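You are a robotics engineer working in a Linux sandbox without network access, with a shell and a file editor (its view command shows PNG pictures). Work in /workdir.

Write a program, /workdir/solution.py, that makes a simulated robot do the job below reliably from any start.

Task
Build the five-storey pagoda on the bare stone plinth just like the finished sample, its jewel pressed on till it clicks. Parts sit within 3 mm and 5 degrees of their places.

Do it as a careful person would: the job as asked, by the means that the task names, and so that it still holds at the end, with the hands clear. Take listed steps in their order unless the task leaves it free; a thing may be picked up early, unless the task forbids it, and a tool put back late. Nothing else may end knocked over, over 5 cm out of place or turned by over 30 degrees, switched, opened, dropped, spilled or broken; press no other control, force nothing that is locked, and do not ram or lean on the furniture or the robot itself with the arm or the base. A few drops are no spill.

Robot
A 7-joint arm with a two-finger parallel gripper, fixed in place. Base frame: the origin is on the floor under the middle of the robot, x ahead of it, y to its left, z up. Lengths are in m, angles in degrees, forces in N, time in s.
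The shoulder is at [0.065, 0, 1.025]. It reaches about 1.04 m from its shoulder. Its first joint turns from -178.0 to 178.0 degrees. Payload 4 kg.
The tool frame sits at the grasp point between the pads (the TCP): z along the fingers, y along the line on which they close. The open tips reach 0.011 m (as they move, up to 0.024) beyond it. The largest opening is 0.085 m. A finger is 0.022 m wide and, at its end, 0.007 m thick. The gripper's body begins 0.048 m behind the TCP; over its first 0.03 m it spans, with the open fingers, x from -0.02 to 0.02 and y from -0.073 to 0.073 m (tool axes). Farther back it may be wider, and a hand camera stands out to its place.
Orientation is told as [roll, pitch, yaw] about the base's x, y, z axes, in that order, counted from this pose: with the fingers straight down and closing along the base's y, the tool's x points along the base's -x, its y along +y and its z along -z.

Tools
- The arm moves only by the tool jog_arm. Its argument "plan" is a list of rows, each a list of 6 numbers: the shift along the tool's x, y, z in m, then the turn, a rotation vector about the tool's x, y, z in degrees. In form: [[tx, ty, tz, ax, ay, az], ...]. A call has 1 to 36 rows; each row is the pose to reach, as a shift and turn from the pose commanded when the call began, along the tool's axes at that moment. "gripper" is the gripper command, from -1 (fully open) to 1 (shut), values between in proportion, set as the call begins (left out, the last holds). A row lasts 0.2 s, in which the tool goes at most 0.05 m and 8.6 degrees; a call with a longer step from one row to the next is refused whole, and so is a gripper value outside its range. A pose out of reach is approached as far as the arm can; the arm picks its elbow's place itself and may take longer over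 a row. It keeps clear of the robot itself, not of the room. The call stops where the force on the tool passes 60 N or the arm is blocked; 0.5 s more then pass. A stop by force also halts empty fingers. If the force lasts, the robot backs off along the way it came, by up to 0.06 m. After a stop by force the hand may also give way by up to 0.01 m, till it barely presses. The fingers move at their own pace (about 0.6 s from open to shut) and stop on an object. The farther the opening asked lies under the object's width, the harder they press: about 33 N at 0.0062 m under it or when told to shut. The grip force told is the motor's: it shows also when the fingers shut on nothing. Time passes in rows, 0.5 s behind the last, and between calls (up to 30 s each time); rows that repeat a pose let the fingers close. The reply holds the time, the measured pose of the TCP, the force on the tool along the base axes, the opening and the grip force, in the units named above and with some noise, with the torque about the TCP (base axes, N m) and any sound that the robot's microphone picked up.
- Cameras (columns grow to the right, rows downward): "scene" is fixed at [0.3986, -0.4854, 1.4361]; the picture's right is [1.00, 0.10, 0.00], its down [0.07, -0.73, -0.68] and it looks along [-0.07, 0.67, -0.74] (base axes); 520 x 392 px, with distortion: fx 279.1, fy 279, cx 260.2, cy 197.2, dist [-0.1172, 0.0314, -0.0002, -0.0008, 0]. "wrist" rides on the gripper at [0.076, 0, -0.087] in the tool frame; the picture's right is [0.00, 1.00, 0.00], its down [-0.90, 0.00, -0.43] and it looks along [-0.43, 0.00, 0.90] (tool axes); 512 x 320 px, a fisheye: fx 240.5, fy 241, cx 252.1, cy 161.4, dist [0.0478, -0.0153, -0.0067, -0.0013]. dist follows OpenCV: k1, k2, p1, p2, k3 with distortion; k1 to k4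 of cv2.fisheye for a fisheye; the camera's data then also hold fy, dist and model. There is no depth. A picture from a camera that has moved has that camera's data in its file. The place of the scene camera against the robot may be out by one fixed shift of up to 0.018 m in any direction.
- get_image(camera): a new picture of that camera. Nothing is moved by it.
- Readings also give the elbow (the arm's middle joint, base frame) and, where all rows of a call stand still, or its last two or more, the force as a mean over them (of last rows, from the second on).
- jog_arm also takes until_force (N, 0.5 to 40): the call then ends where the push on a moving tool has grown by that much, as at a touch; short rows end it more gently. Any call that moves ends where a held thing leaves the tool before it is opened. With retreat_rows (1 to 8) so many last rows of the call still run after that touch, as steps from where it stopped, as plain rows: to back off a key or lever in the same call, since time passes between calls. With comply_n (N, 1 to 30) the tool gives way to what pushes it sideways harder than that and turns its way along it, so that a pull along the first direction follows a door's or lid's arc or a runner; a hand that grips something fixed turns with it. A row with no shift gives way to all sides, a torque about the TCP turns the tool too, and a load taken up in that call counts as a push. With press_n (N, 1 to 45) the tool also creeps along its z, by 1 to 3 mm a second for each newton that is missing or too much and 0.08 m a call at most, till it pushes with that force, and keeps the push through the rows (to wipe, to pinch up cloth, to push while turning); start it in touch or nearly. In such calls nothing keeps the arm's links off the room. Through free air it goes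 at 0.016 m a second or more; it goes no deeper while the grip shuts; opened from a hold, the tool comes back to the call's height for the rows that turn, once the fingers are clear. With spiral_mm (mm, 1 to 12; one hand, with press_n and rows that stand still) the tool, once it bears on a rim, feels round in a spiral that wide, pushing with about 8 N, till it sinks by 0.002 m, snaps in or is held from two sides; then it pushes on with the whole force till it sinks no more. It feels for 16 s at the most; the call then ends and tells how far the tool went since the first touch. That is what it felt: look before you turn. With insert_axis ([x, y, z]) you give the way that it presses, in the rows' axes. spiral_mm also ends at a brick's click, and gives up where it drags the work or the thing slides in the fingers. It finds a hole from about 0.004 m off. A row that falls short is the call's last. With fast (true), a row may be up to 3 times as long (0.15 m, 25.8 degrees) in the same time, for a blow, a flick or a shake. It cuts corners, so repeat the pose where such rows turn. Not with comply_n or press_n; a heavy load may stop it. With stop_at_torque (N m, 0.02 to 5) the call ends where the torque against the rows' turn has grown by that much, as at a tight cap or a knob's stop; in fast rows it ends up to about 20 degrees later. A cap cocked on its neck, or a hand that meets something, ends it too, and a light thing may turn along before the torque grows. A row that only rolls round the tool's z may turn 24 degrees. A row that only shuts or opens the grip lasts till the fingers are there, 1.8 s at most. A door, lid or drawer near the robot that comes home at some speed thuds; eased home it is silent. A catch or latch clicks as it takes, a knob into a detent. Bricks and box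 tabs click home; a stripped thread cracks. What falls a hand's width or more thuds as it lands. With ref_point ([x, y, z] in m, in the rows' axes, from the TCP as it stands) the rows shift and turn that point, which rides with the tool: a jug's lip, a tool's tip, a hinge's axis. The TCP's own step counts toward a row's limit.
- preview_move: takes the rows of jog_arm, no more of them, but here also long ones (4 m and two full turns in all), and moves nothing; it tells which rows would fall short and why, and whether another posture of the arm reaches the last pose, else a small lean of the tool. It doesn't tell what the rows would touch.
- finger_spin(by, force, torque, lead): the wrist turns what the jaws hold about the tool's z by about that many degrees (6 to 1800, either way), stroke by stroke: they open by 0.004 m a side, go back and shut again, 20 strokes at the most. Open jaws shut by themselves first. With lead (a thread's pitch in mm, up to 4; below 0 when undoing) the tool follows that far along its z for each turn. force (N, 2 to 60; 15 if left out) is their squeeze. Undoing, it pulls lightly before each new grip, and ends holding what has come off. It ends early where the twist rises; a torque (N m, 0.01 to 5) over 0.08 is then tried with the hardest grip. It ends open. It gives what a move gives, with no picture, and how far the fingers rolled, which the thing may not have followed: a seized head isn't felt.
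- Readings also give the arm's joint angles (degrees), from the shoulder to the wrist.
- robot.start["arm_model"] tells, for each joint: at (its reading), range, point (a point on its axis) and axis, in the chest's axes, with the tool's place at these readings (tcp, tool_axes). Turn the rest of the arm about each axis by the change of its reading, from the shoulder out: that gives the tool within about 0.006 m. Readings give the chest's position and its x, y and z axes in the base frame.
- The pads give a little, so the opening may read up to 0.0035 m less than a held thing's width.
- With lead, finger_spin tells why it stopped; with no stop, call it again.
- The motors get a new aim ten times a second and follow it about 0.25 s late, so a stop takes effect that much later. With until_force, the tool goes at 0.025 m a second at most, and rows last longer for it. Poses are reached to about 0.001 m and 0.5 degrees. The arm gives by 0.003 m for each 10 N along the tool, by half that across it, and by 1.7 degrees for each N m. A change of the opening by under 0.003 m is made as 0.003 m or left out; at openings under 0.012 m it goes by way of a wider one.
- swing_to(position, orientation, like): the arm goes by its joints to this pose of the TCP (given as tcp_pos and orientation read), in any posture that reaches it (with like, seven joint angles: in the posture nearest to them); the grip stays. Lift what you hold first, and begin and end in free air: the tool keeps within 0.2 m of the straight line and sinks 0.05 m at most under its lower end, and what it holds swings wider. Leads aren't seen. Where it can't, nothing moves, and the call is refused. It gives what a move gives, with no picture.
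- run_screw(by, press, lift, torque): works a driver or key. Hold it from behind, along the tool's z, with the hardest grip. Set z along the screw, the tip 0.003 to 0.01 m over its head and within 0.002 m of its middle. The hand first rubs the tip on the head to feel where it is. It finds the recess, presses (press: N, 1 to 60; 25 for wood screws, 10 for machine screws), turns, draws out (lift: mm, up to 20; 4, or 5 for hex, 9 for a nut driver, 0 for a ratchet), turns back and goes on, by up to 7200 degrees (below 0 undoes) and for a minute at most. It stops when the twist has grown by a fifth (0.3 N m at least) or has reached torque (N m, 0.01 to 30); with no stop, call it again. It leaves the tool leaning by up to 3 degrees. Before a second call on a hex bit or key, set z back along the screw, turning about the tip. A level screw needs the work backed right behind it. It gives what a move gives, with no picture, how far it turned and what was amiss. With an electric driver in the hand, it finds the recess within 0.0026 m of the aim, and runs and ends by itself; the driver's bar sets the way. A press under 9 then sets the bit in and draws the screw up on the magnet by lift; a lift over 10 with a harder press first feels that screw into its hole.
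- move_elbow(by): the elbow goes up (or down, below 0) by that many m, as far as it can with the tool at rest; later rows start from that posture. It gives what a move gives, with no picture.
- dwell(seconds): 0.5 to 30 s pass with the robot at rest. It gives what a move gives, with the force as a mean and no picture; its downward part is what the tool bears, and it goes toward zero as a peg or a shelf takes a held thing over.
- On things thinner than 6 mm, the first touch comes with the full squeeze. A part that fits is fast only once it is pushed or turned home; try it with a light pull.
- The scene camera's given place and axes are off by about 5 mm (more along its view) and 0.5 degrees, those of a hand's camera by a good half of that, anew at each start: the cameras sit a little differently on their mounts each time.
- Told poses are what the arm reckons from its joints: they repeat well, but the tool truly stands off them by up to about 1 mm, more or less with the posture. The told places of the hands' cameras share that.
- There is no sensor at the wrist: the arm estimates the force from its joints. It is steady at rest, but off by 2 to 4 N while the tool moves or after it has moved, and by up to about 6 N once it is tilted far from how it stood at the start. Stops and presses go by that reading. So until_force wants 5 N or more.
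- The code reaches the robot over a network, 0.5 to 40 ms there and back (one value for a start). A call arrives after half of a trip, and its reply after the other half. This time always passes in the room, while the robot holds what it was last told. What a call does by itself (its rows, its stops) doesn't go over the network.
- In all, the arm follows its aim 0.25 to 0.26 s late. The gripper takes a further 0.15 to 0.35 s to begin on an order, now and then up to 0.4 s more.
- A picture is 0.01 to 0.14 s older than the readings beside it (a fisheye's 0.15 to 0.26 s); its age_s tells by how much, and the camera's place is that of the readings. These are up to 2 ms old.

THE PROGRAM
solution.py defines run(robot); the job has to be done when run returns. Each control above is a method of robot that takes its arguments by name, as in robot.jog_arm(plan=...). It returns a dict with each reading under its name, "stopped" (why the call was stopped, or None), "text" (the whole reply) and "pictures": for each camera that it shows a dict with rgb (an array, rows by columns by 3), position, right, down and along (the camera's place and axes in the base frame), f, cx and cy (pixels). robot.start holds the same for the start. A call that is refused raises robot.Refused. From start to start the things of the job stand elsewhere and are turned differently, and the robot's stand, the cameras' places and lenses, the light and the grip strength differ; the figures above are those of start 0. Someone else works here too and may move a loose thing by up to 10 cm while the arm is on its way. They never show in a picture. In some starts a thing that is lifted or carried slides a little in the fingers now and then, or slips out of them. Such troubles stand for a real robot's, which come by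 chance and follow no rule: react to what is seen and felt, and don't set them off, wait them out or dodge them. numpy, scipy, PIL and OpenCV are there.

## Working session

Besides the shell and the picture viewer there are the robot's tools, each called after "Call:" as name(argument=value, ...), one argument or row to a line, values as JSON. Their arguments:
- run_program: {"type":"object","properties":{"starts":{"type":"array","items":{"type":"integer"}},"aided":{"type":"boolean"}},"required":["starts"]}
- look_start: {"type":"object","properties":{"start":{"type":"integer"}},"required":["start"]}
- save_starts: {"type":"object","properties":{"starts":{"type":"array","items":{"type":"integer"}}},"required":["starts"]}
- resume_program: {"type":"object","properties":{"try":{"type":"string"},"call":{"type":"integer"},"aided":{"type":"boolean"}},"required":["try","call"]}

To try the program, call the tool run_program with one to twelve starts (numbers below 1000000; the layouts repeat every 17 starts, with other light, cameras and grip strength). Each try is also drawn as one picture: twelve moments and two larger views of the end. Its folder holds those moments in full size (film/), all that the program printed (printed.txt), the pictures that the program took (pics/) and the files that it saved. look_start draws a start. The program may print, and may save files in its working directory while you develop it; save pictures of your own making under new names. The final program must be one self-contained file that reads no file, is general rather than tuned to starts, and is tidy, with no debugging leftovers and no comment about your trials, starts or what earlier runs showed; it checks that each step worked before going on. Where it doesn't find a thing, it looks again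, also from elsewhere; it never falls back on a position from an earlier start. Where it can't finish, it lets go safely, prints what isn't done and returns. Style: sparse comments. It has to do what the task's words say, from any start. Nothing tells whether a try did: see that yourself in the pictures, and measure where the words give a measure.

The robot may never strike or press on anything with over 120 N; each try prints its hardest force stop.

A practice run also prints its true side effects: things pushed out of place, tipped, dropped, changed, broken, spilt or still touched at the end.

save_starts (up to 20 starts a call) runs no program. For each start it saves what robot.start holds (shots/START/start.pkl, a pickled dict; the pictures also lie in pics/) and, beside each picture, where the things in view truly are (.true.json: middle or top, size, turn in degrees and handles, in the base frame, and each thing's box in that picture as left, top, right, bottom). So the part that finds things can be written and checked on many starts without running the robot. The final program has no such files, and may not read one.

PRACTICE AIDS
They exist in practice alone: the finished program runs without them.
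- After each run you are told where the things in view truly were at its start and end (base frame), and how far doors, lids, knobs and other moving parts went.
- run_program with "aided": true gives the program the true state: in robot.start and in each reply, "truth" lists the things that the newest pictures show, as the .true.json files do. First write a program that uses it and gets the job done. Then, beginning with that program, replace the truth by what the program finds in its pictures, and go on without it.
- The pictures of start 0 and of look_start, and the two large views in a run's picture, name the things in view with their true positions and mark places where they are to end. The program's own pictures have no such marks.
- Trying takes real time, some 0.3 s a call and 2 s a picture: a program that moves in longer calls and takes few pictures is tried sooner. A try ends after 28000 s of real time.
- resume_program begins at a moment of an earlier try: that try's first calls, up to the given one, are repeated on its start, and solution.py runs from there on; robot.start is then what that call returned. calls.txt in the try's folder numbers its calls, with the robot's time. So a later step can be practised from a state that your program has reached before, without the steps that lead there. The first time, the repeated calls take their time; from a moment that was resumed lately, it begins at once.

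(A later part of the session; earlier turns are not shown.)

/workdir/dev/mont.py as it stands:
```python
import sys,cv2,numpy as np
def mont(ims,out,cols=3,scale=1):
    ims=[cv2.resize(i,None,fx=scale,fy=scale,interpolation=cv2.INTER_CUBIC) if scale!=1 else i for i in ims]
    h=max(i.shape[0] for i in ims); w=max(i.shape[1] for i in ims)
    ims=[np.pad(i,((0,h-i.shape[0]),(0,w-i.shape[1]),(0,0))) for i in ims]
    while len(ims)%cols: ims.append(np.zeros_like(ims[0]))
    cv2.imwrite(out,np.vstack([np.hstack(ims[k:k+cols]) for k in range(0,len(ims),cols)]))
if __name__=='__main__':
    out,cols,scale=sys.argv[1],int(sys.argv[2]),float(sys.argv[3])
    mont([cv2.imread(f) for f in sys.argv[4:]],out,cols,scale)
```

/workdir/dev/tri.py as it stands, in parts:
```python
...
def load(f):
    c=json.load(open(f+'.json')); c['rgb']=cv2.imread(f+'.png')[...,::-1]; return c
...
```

View /workdir/pics/a.png

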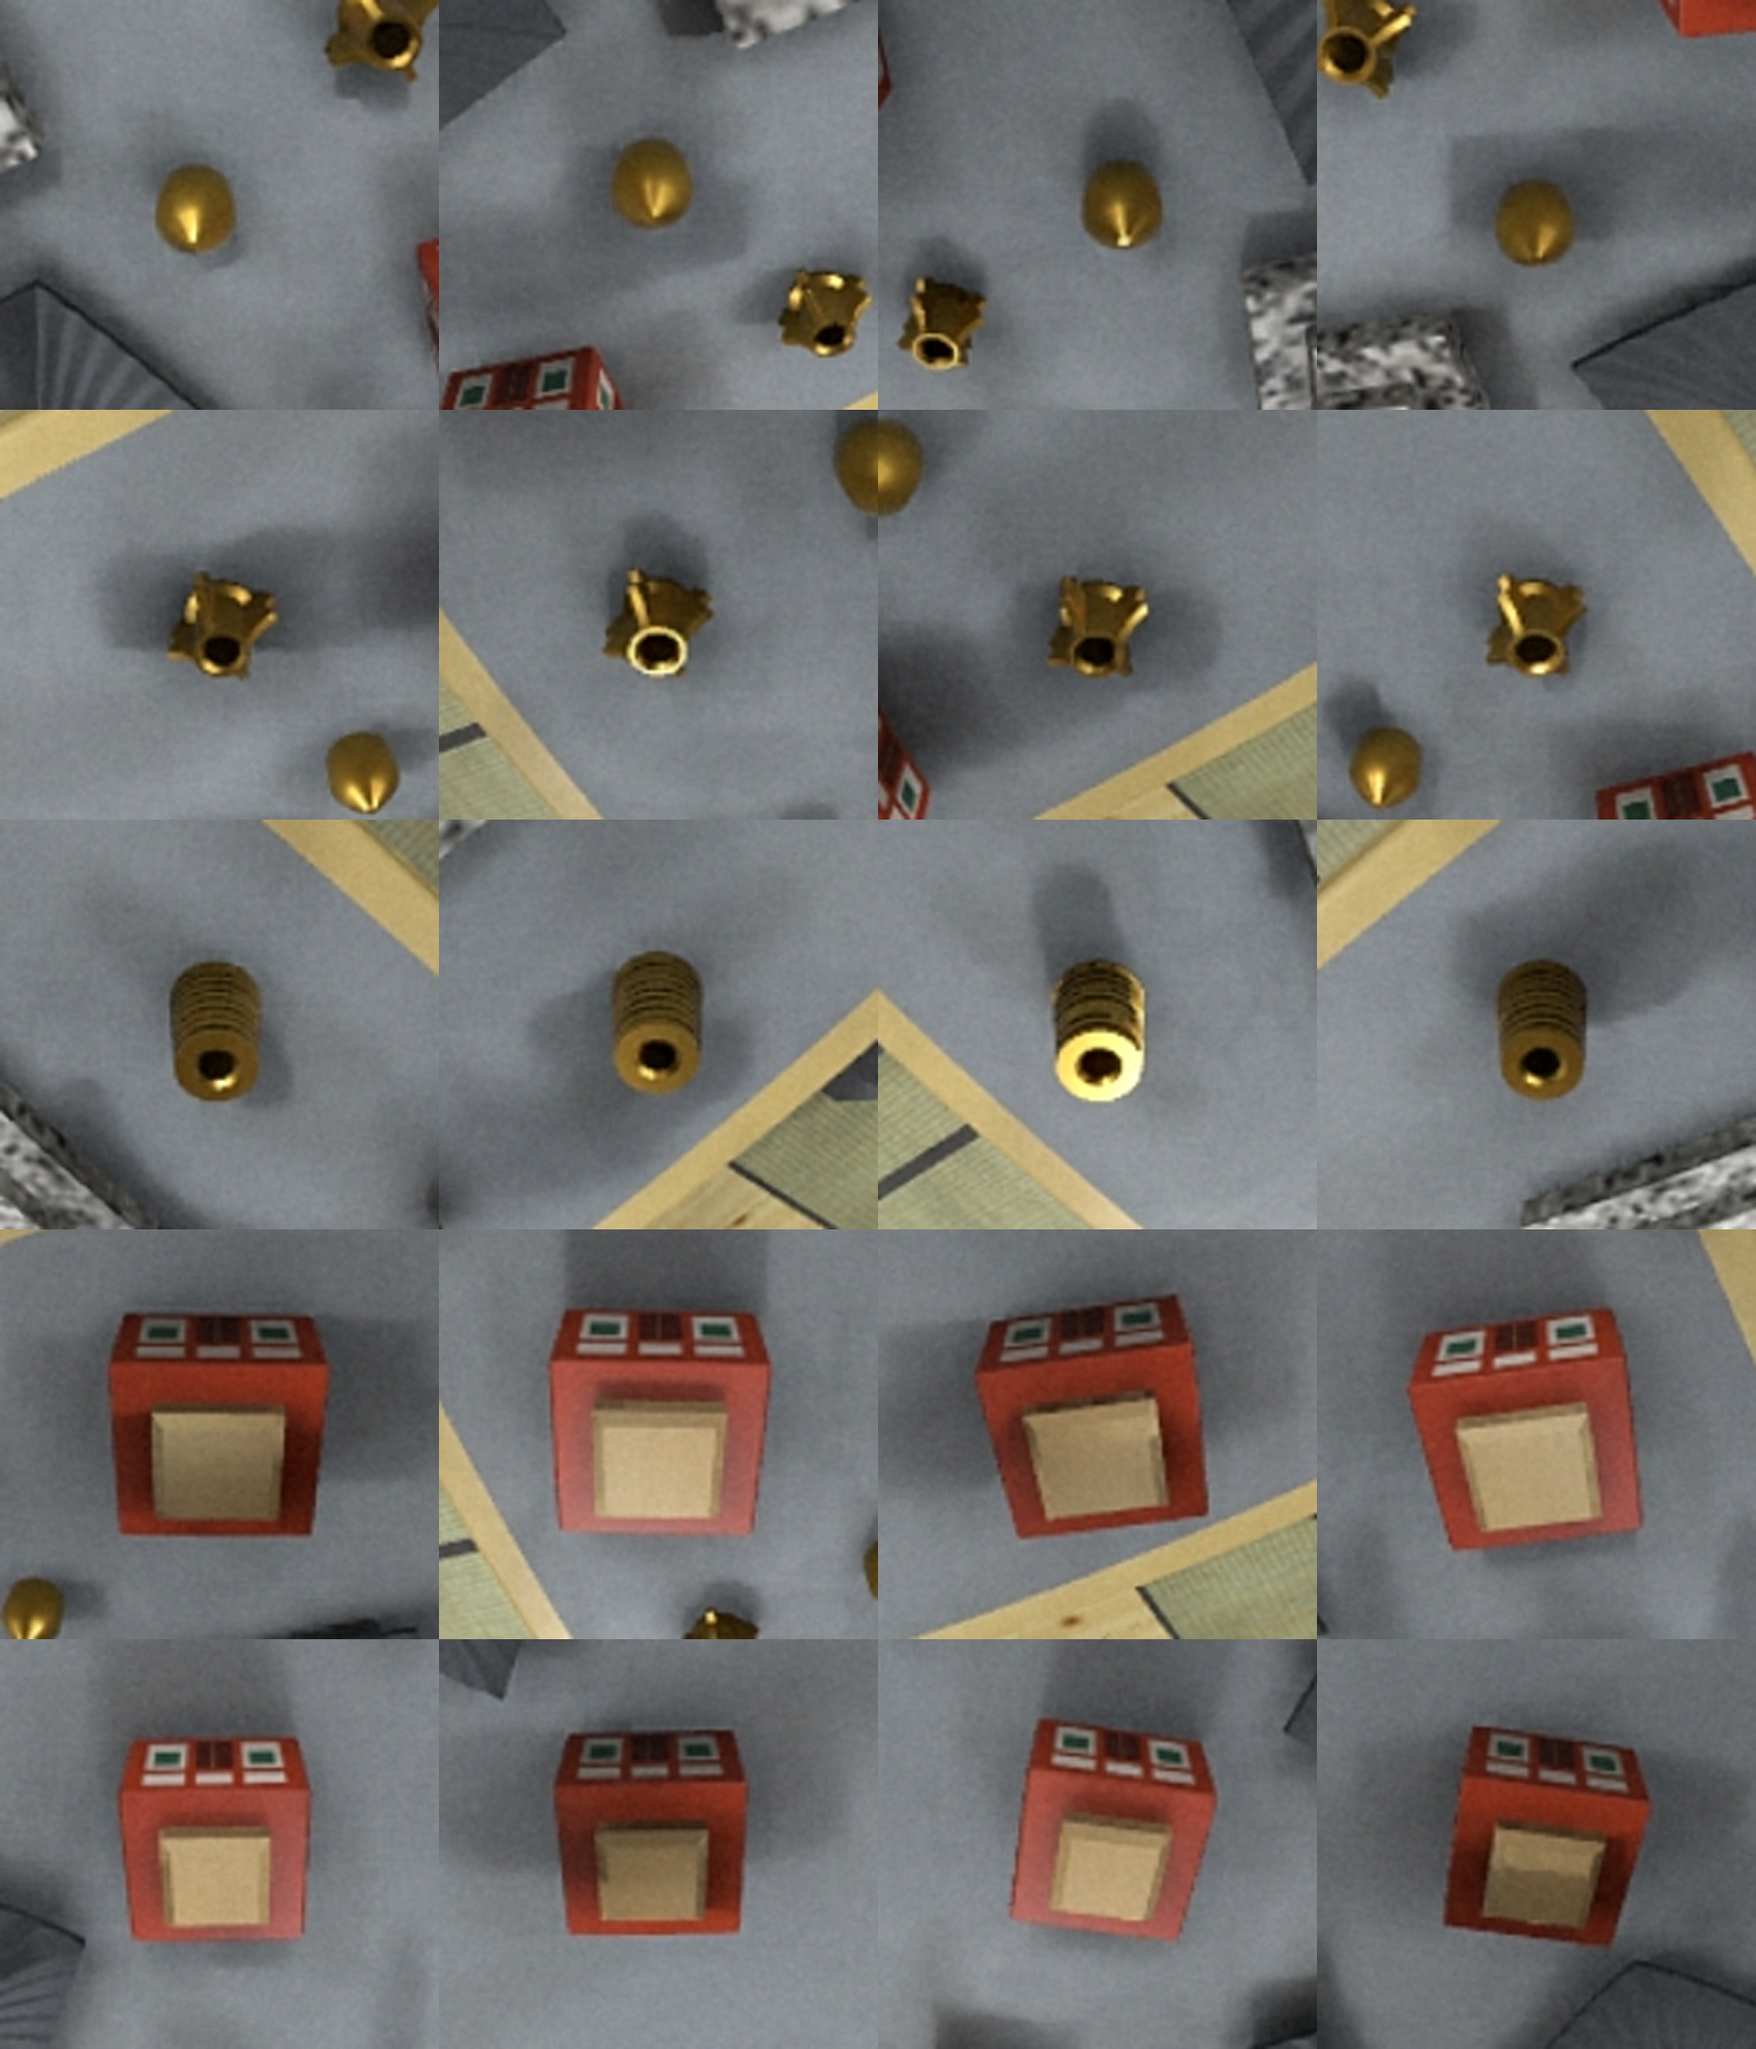

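```bash
cd /workdir; cat > dev/base0.py <<'E'
import numpy as np, cv2, pickle
from scipy.spatial.transform import Rotation as Rot
R0=np.diag([-1.,1,-1])
def ori(o): return Rot.from_euler('xyz',o,degrees=True).as_matrix()@R0
def tool(yaw,pitch=0): return ori([0,pitch,yaw])
SH=np.array([0.062,0,1.025]);L1,L2,L3=0.4208,0.3143,0.3095
def azim(p): return np.degrees(np.arctan2(p[1],p[0]-0.062))
def posture(p,yaw,tilt):
    R=tool(yaw,tilt); W=np.array(p)-L3*R[:,2]-SH; d=np.linalg.norm(W)
    if d>L1+L2-1e-4: return d,180
    u=W/d; up=np.array([0,0,1.])-u*u[2]; up/=np.linalg.norm(up)
    a=(L1**2-L2**2+d*d)/(2*d); E=u*a+up*np.sqrt(L1**2-a*a)
    f=(W-E)/L2
    return d,np.degrees(np.arccos(f@R[:,2]))
def ok(p,yaw,tilt):
    d,j6=posture(p,yaw,tilt); return d<0.722 and j6<112
class Arm:
    def __init__(s,robot):
        s.r=robot; s.last=robot.start; s.log=[]
    @property
    def p(s): return np.array(s.last['tcp_pos'])
    @property
    def R(s): return ori(s.last['orientation'])
    @property
    def e(s):
        e=np.array(s.last['orientation'],float)
        e[2]+=360*round((azim(s.p)-180+s.last['joint angles'][6]-e[2])/360); return e
    def go(s,p,yaw=None,pitch=None,step=0.04,astep=8,hold=0,**kw):
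        p=np.array(p,float); p0,e0=s.p,s.e
        if yaw is not None: s.yaw=yaw
        if pitch is not None: s.pitch=pitch
        e=np.array([0,s.pitch,s.yaw])
        n=max(1,int(np.ceil(max(np.linalg.norm(p-p0)/step,np.linalg.norm(e-e0)/astep))))
        W=[(p0+(p-p0)*i/n,ori(e0+(e-e0)*i/n)) for i in range(1,n+1)]
        W+=[W[-1]]*hold
        if len(W)>36 or abs(e[2]-e0[2])>170:
            m=(e+e0)/2; s.go((p+p0)/2,m[2],m[1],step,astep,0,**kw)
            if s.last['stopped']: return s.last
            return s.go(p,e[2],e[1],step,astep,hold,**kw)
        P,R=s.p,s.R
        rows=[list(map(float,np.r_[R.T@(q-P),Rot.from_matrix(R.T@Q).as_rotvec(degrees=True)])) for q,Q in W]
        s.last=s.r.jog_arm(plan=rows,**kw)
        if s.last['stopped']: print('STOP',s.last['stopped'])
        if np.linalg.norm(s.p-p)>0.002: print('short',p,s.p,s.last['joint angles'])
        return s.last
    def pic(s,tag='',cam='wrist'):
        r=s.r.get_image(camera=cam)
        s.log.append((tag,r,{k:v for k,v in s.last.items() if k not in('pictures',)})); return r
    def save(s): pickle.dump(s.log,open('log.pkl','wb'))
E
cat > dev/ex2.py <<'E'
def run(robot):
    a=Arm(robot)
    try: main(robot,a)
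    finally: a.save()
def main(robot,a):
    T={t['name']:t for t in robot.start['truth']}
    T['jewel']=dict(centre=[0.337,0.44,0.74],foot_top_z=[0.73,0.75])
    a.go([0.3,0.3,1.0],-138,0,hold=2); a.pic('over')
    a.go([0.33,0.4,1.03],-125)
    sm=np.array([0.555,0.71,0])
    for z in (1.05,1.0,0.92):
        p=np.array([sm[0]-0.045,sm[1]-0.06,z]) if z>1.01 else np.array([sm[0]-0.065,sm[1]-0.085,z])
        a.go(p-[0.06,0.08,0],-125,85,hold=2); a.pic('sample')
        a.go(p,-125,85,hold=2); a.pic('sample'); print(a.last['tcp_pos'],a.last['orientation'])
        a.go(p-[0.06,0.08,0])
    a.go([0.4,0.45,1.0],-125,20)
    a.go([0.45,0.56,1.12],-125,30)
    a.go([0.52,0.66,1.12],-125,50,hold=2); a.pic('sample')
    a.go([0.45,0.56,1.12],-125,30)
    a.go([0.33,0.4,0.95],-125,0)
    for n in ['jewel','flame ornament','nine-ring sleeve','small storey','smallest storey','medium roof','small roof','largest roof','largest storey','pagoda plinth','large roof','large storey','smallest roof','lotus collar','spire mast','square spire foot','medium storey']:
        c=np.array(T[n]['centre'])
        top=T[n]['foot_top_z'][1]
        az=azim(c)
        for j,t,h in ((-40,25,0.03),(40,25,0.03),(0,60,0.035)):
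            p=np.array([c[0],c[1],top+h])
            while not ok(p+[0,0,0.04],az-180+j,t): t+=5
            if t>=60: p-=tool(az-180+j,0)[:,0]*0.025
            a.go([a.p[0],a.p[1],max(a.p[2],0.84)])
            a.go([p[0],p[1],0.84],az-180+j,t)
            a.go(p,hold=2); a.pic(n)
        print(n,a.last['joint angles'],a.last['elbow'])
E
cat dev/base0.py dev/ex2.py > solution.py
```

```text
(no output)
```

Call:
run_program(
  starts=[0],
  aided=true,
)

```text
start 0: the program ran to its end; ended at 258 s after 228 calls; force stops 0; side effects: none; picture: runs/005_start0/film.png
truly, at the start (base frame, m): pagoda plinth middle [0.459, 0.412, 0.746], turned -58.0 degrees; largest storey middle [0.474, 0.602, 0.749], turned -63.0 degrees; largest roof middle [0.371, 0.534, 0.744], turned -44.0 degrees; large storey middle [0.594, 0.181, 0.745], turned 46.0 degrees; large roof middle [0.573, 0.311, 0.744], turned -30.0 degrees; medium storey middle [0.834, 0.079, 0.745], turned 104.0 degrees; medium roof middle [0.153, 0.74, 0.744], turned -70.0 degrees; small storey middle [0.264, 0.457, 0.745], turned 116.0 degrees; small roof middle [0.281, 0.649, 0.744], turned -176.0 degrees; smallest storey middle [0.229, 0.57, 0.745], turned -155.0 degrees; smallest roof middle [0.739, 0.192, 0.744], turned -87.0 degrees; square spire foot middle [0.795, 0.017, 0.741], turned 135.0 degrees; spire mast middle [0.696, 0.033, 0.766], turned 162.0 degrees; lotus collar middle [0.635, 0.077, 0.735], turned 115.0 degrees; nine-ring sleeve middle [0.379, 0.325, 0.742], turned -24.0 degrees; flame ornament middle [0.314, 0.398, 0.738], turned 43.0 degrees
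truly, at the end (base frame, m): pagoda plinth middle [0.459, 0.412, 0.746], turned -58.0 degrees; largest storey middle [0.474, 0.602, 0.749], turned -63.0 degrees; largest roof middle [0.371, 0.534, 0.744], turned -44.0 degrees; large storey middle [0.594, 0.181, 0.745], turned 46.0 degrees; large roof middle [0.573, 0.311, 0.744], turned -30.0 degrees; medium storey middle [0.834, 0.079, 0.745], turned 104.0 degrees; medium roof middle [0.153, 0.74, 0.744], turned -70.0 degrees; small storey middle [0.264, 0.457, 0.745], turned 116.0 degrees; small roof middle [0.281, 0.649, 0.744], turned -176.0 degrees; smallest storey middle [0.229, 0.57, 0.745], turned -155.0 degrees; smallest roof middle [0.739, 0.192, 0.744], turned -87.0 degrees; square spire foot middle [0.795, 0.017, 0.741], turned 135.0 degrees; spire mast middle [0.696, 0.033, 0.766], turned 162.0 degrees; lotus collar middle [0.635, 0.077, 0.735], turned 115.0 degrees; nine-ring sleeve middle [0.379, 0.325, 0.742], turned -24.0 degrees; counting frame leaflet middle [0.757, 0.432, 0.863], turned 135.0 degrees
nine-ring sleeve [-15.8, 79.3, -85.2, 145.0, -45.2, -65.9, 97.1] [0.4539, -0.123, 1.1092]
short [0.25389298 0.43413413 0.84      ] [0.2572 0.439  0.8402] [12.2, 90.3, -85.5, 145.0, -32.2, -84.0, 91.4]
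short [0.25389298 0.43413413 0.795     ] [0.257  0.4405 0.837 ] [12.8, 91.6, -85.7, 144.8, -31.8, -85.4, 91.7]
small storey [12.8, 91.6, -85.7, 144.8, -31.8, -85.4, 91.7] [0.4731, 0.082, 1.0199]
short [0.257  0.4405 0.84  ] [0.258  0.4413 0.8369] [13.1, 92.0, -85.4, 144.9, -30.9, -86.1, 91.1]
smallest storey [25.3, 107.2, -83.9, 131.2, -14.0, -87.3, 99.5] [0.4298, 0.162, 0.9072]
short [0.153 0.74  0.789] [0.1546 0.7394 0.8384] [53.9, 85.8, -98.2, 59.1, -87.3, -74.4, 175.5]
medium roof [42.1, 101.5, -86.5, 102.7, -21.1, -65.8, 104.0] [0.375, 0.2689, 0.9469]
short [0.281 0.649 0.789] [0.2829 0.6489 0.8389] [34.8, 87.4, -101.1, 73.6, -87.3, -76.0, 175.3]
small roof [27.0, 107.1, -89.6, 114.5, -17.7, -76.1, 106.8] [0.425, 0.1731, 0.907]
short [0.371 0.534 0.789] [0.3696 0.5338 0.8396] [16.8, 88.7, -103.4, 87.4, -88.5, -78.3, 175.5]
largest roof [12.1, 107.5, -85.4, 126.9, -14.6, -84.0, 101.6] [0.4571, 0.0739, 0.9052]
short [0.474 0.602 0.798] [0.4743 0.6021 0.8392] [25.1, 87.1, -101.3, 62.7, -85.3, -76.5, 175.3]
largest storey [14.2, 105.3, -91.7, 105.9, -20.5, -70.9, 109.1] [0.458, 0.0881, 0.92]
pagoda plinth [-2.9, 107.2, -82.4, 135.0, -12.6, -90.2, 97.9] [0.4631, -0.0309, 0.9061]
large roof [-16.8, 107.0, -83.8, 130.1, -13.8, -86.4, 99.5] [0.4439, -0.1269, 0.9079]
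large storey [-30.0, 107.1, -81.4, 136.6, -12.2, -91.8, 96.8] [0.4041, -0.2119, 0.907]
short [0.739 0.192 0.789] [0.7367 0.1915 0.8319] [-18.4, 88.7, -102.0, 70.3, -84.8, -76.4, 175.3]
short [0.7367 0.1915 0.84  ] [0.7367 0.1918 0.8315] [-18.4, 88.7, -102.0, 70.2, -84.8, -76.4, 175.3]
smallest roof [-27.4, 108.1, -91.6, 110.7, -18.1, -73.7, 109.3] [0.4109, -0.1959, 0.8998]
lotus collar [-41.9, 108.5, -78.8, 132.7, -9.2, -87.2, 96.9] [0.352, -0.276, 0.897]
short [0.696 0.033 0.832] [0.6963 0.0331 0.8391] [-38.0, 88.3, -102.8, 83.1, -88.4, -78.0, 175.6]
spire mast [-42.8, 102.0, -90.8, 124.7, -22.0, -83.6, 102.7] [0.355, -0.289, 0.943]
short [0.795 0.017 0.783] [0.7948 0.0166 0.8397] [-28.8, 86.1, -99.2, 61.8, -86.8, -75.1, 174.9]
square spire foot [-40.1, 105.0, -88.9, 104.6, -19.0, -68.4, 106.8] [0.3651, -0.2719, 0.922]
short [0.834 0.079 0.79 ] [0.8336 0.0789 0.8406] [-18.2, 84.7, -96.2, 49.9, -87.6, -73.4, 174.9]
medium storey [-32.6, 103.2, -90.1, 96.0, -22.1, -62.9, 109.1] [0.4, -0.2309, 0.9351]
```

```bash
cd /workdir; python3 - <<'E'
import glob,cv2,sys,pickle
sys.path.insert(0,'dev')
from mont import mont
L=pickle.load(open('runs/005_start0/log.pkl','rb'))
for i,(t,r,l) in enumerate(L[:20]): print(i,t,l['tcp_pos'],l['orientation'],l['joint angles'])
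mont([r['pictures']['wrist']['rgb'][::-1,::-1,::-1] for t,r,l in L if t=='sample'][1:],'pics/a.png',2,1.8)
E
```

```text
0 over [0.3005, 0.3, 0.9997] [0.1, 0.2, -138.1] [76.4, 13.9, 31.7, 101.3, -7.8, 66.9, -0.5]
1 sample [0.4496, 0.5693, 1.0507] [-2.7, 85.2, -127.6] [43.2, 38.3, -17.7, 118.4, -3.5, -61.1, 12.1]
2 sample [0.5097, 0.6503, 1.0491] [1.8, 84.9, -123.3] [45.1, 45.5, -16.3, 98.4, -3.5, -48.1, 13.9]
3 sample [0.4299, 0.5457, 0.9997] [-2.1, 85.0, -127.1] [44.2, 44.4, -16.8, 124.8, -2.4, -73.3, 12.1]
4 sample [0.4902, 0.6245, 1.0003] [-2.0, 85.0, -127.0] [44.9, 49.1, -16.0, 105.7, -1.8, -58.9, 12.7]
5 sample [0.4294, 0.5446, 0.9195] [-2.0, 84.8, -127.0] [45.4, 57.3, -14.8, 123.5, 0.5, -84.4, 12.2]
6 sample [0.4903, 0.6246, 0.9206] [-2.1, 85.0, -127.1] [45.9, 59.5, -14.4, 104.3, 0.6, -67.7, 12.1]
7 sample [0.52, 0.6596, 1.1219] [0.0, 50.3, -124.8] [59.5, 37.1, 9.5, 60.5, -11.5, 32.8, 7.4]
8 jewel [0.3362, 0.4393, 0.7793] [0.3, 25.0, -161.9] [90.0, 45.0, 31.0, 111.1, -7.8, 12.5, -44.7]
9 jewel [0.3368, 0.4405, 0.7805] [-0.1, 25.0, -82.1] [23.3, 48.2, -34.9, 109.0, 23.3, 13.7, 31.3]
10 jewel [0.3235, 0.4192, 0.7845] [0.2, 60.0, -122.2] [20.7, 82.1, -49.7, 143.9, -6.5, -92.3, 54.1]
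11 flame ornament [0.3141, 0.3984, 0.7753] [0.1, 25.0, -162.2] [25.9, 79.8, -83.7, 117.8, -75.9, -94.4, 54.1]
12 flame ornament [0.314, 0.3982, 0.7755] [0.3, 24.7, -82.2] [0.8, 88.3, -92.2, 117.8, -83.0, -68.2, 157.4]
13 flame ornament [0.3069, 0.3853, 0.8386] [-0.4, 49.0, -110.4] [-1.5, 83.1, -85.0, 144.8, -40.4, -71.5, 94.5]
14 nine-ring sleeve [0.3797, 0.3245, 0.7847] [0.1, 25.0, -174.2] [13.6, 78.1, -84.4, 120.6, -77.9, -94.8, 51.8]
15 nine-ring sleeve [0.3786, 0.3252, 0.7842] [0.2, 25.0, -94.3] [-12.5, 87.6, -93.4, 120.9, -83.6, -68.8, 155.4]
16 nine-ring sleeve [0.3698, 0.3146, 0.8393] [-0.1, 46.3, -119.2] [-15.8, 79.3, -85.2, 145.0, -45.2, -65.9, 97.1]
17 small storey [0.2634, 0.4567, 0.7903] [-0.2, 24.9, -153.8] [34.7, 76.0, -82.1, 112.6, -78.4, -90.1, 58.6]
18 small storey [0.2639, 0.4572, 0.7898] [0.2, 25.0, -73.8] [11.3, 87.0, -93.3, 112.4, -85.9, -68.2, 160.9]
19 small storey [0.257, 0.4405, 0.837] [-0.3, 53.8, -107.9] [12.8, 91.6, -85.7, 144.8, -31.8, -85.4, 91.7]
```

View /workdir/pics/a.png

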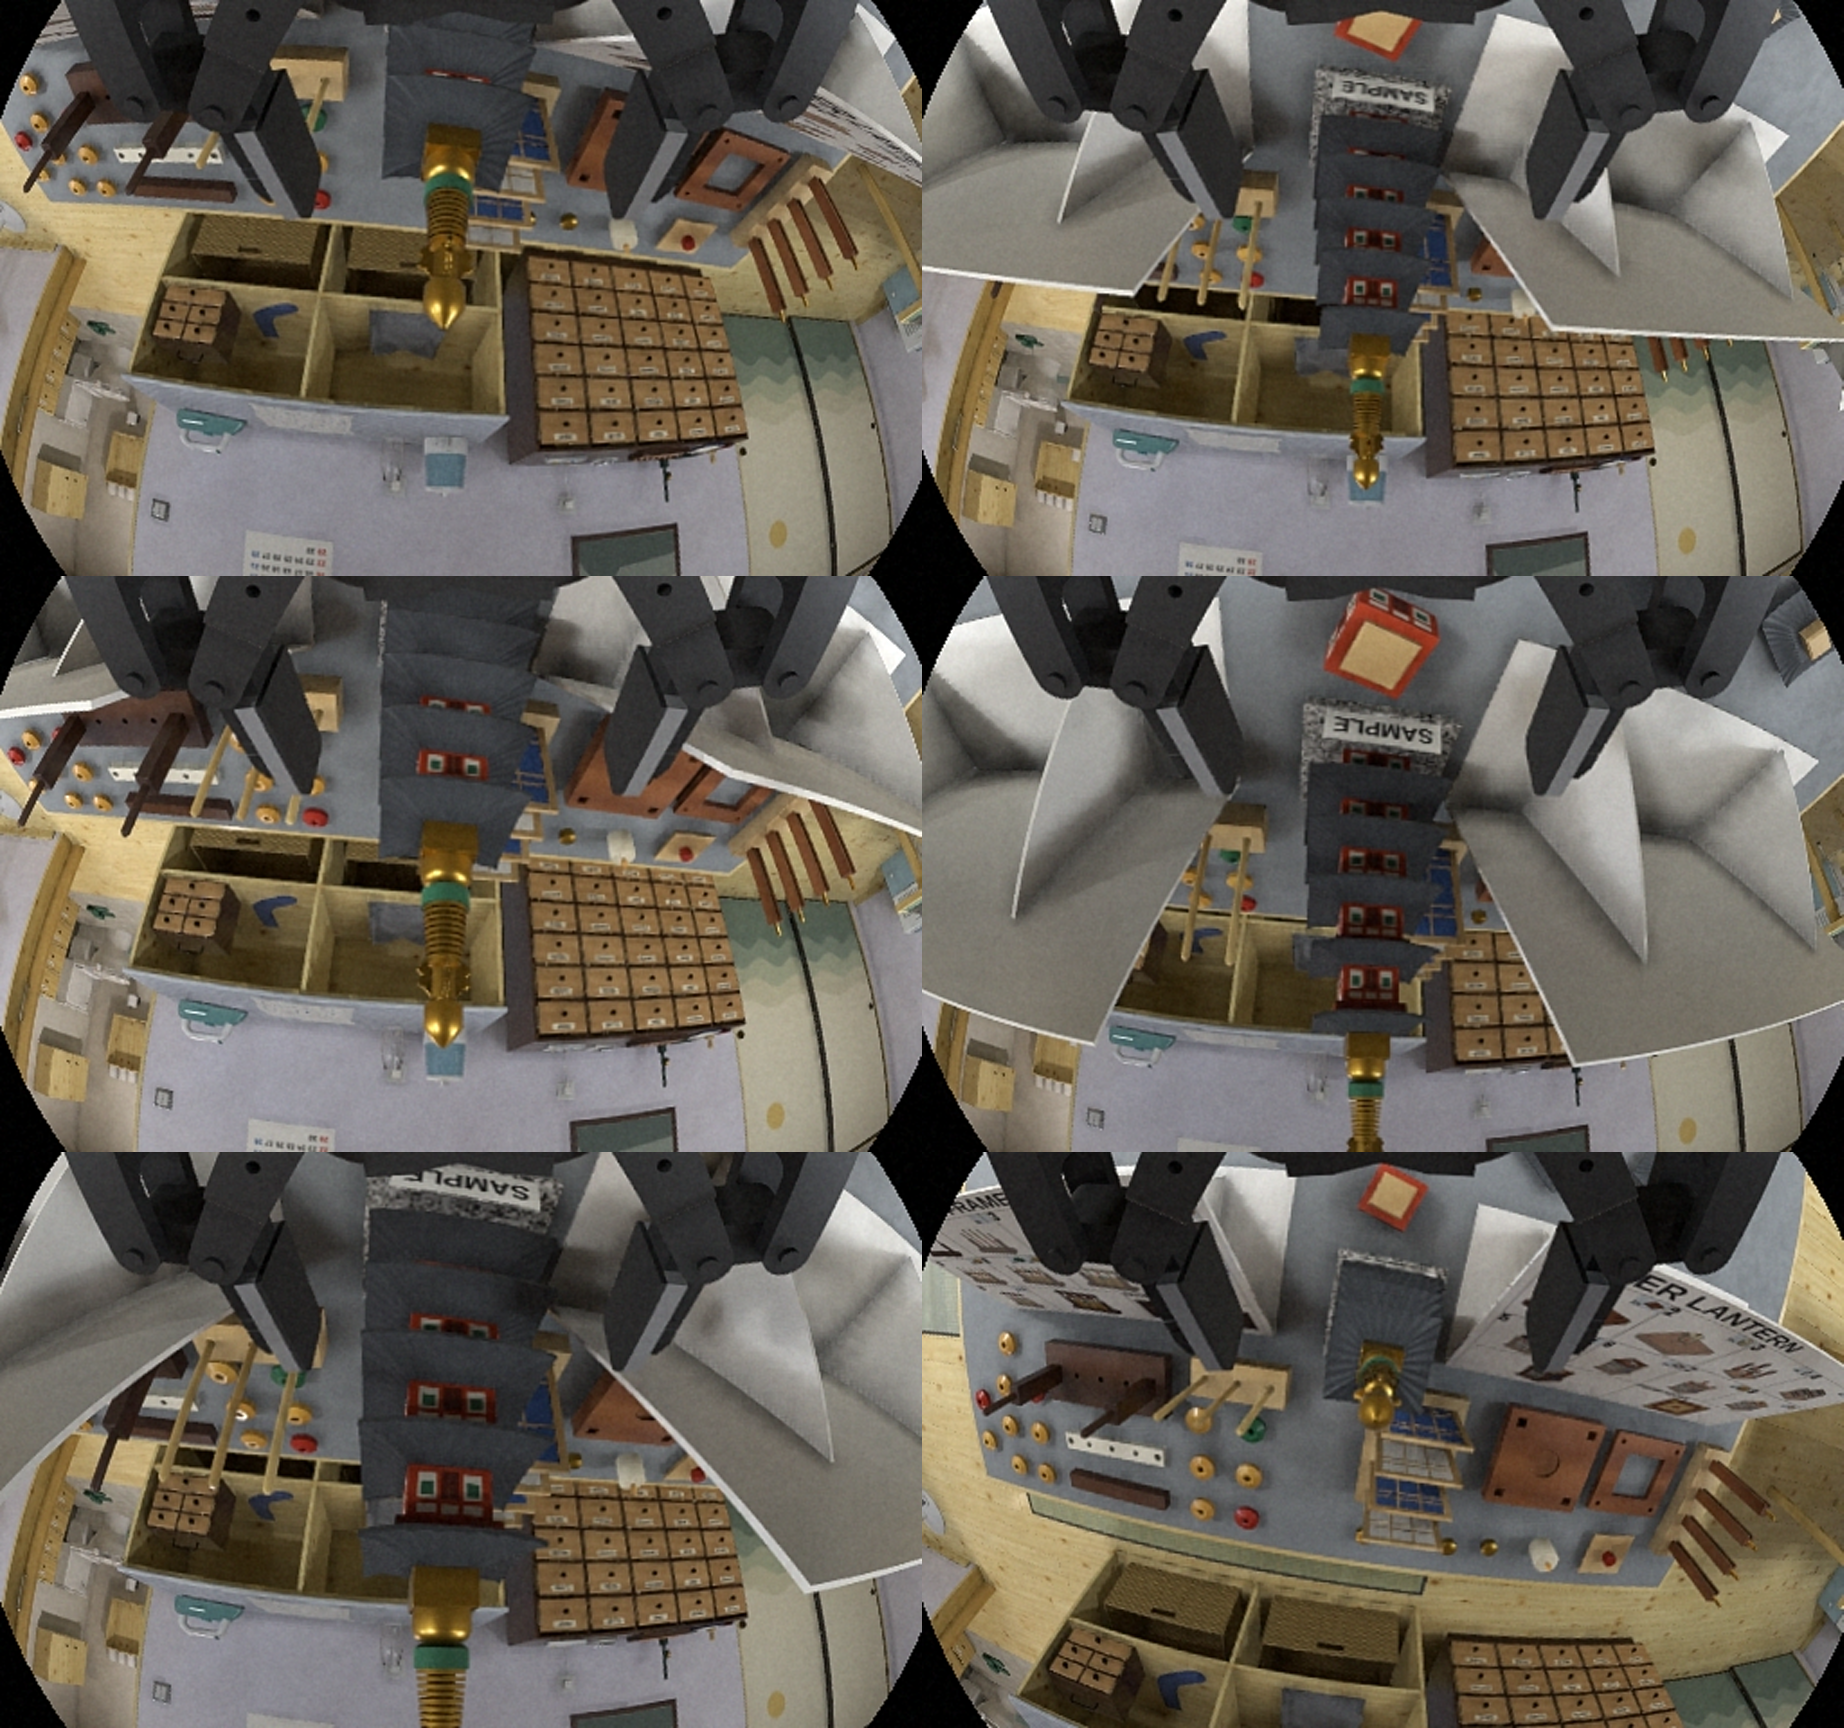

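```bash
cd /workdir; python3 - <<'E'
import glob,cv2,sys,pickle
sys.path.insert(0,'dev')
from mont import mont
L=pickle.load(open('runs/005_start0/log.pkl','rb'))
I=lambda i:L[i][1]['pictures']['wrist']['rgb'][...,::-1]
mont([I(2)[120:270,225:305],I(4)[45:195,225:305],I(6)[0:150,225:305],I(7)[130:280,215:295]],'pics/a.png',4,5.5)
ids=[i for i,x in enumerate(L) if x[0] in('jewel','flame ornament','square spire foot','spire mast','lotus collar','smallest roof')]
print(ids)
mont([I(i)[110:290,160:340] for i in ids],'pics/b.png',6,1.8)
E
```

```text
[8, 9, 10, 11, 12, 13, 44, 45, 46, 47, 48, 49, 50, 51, 52, 53, 54, 55]
```

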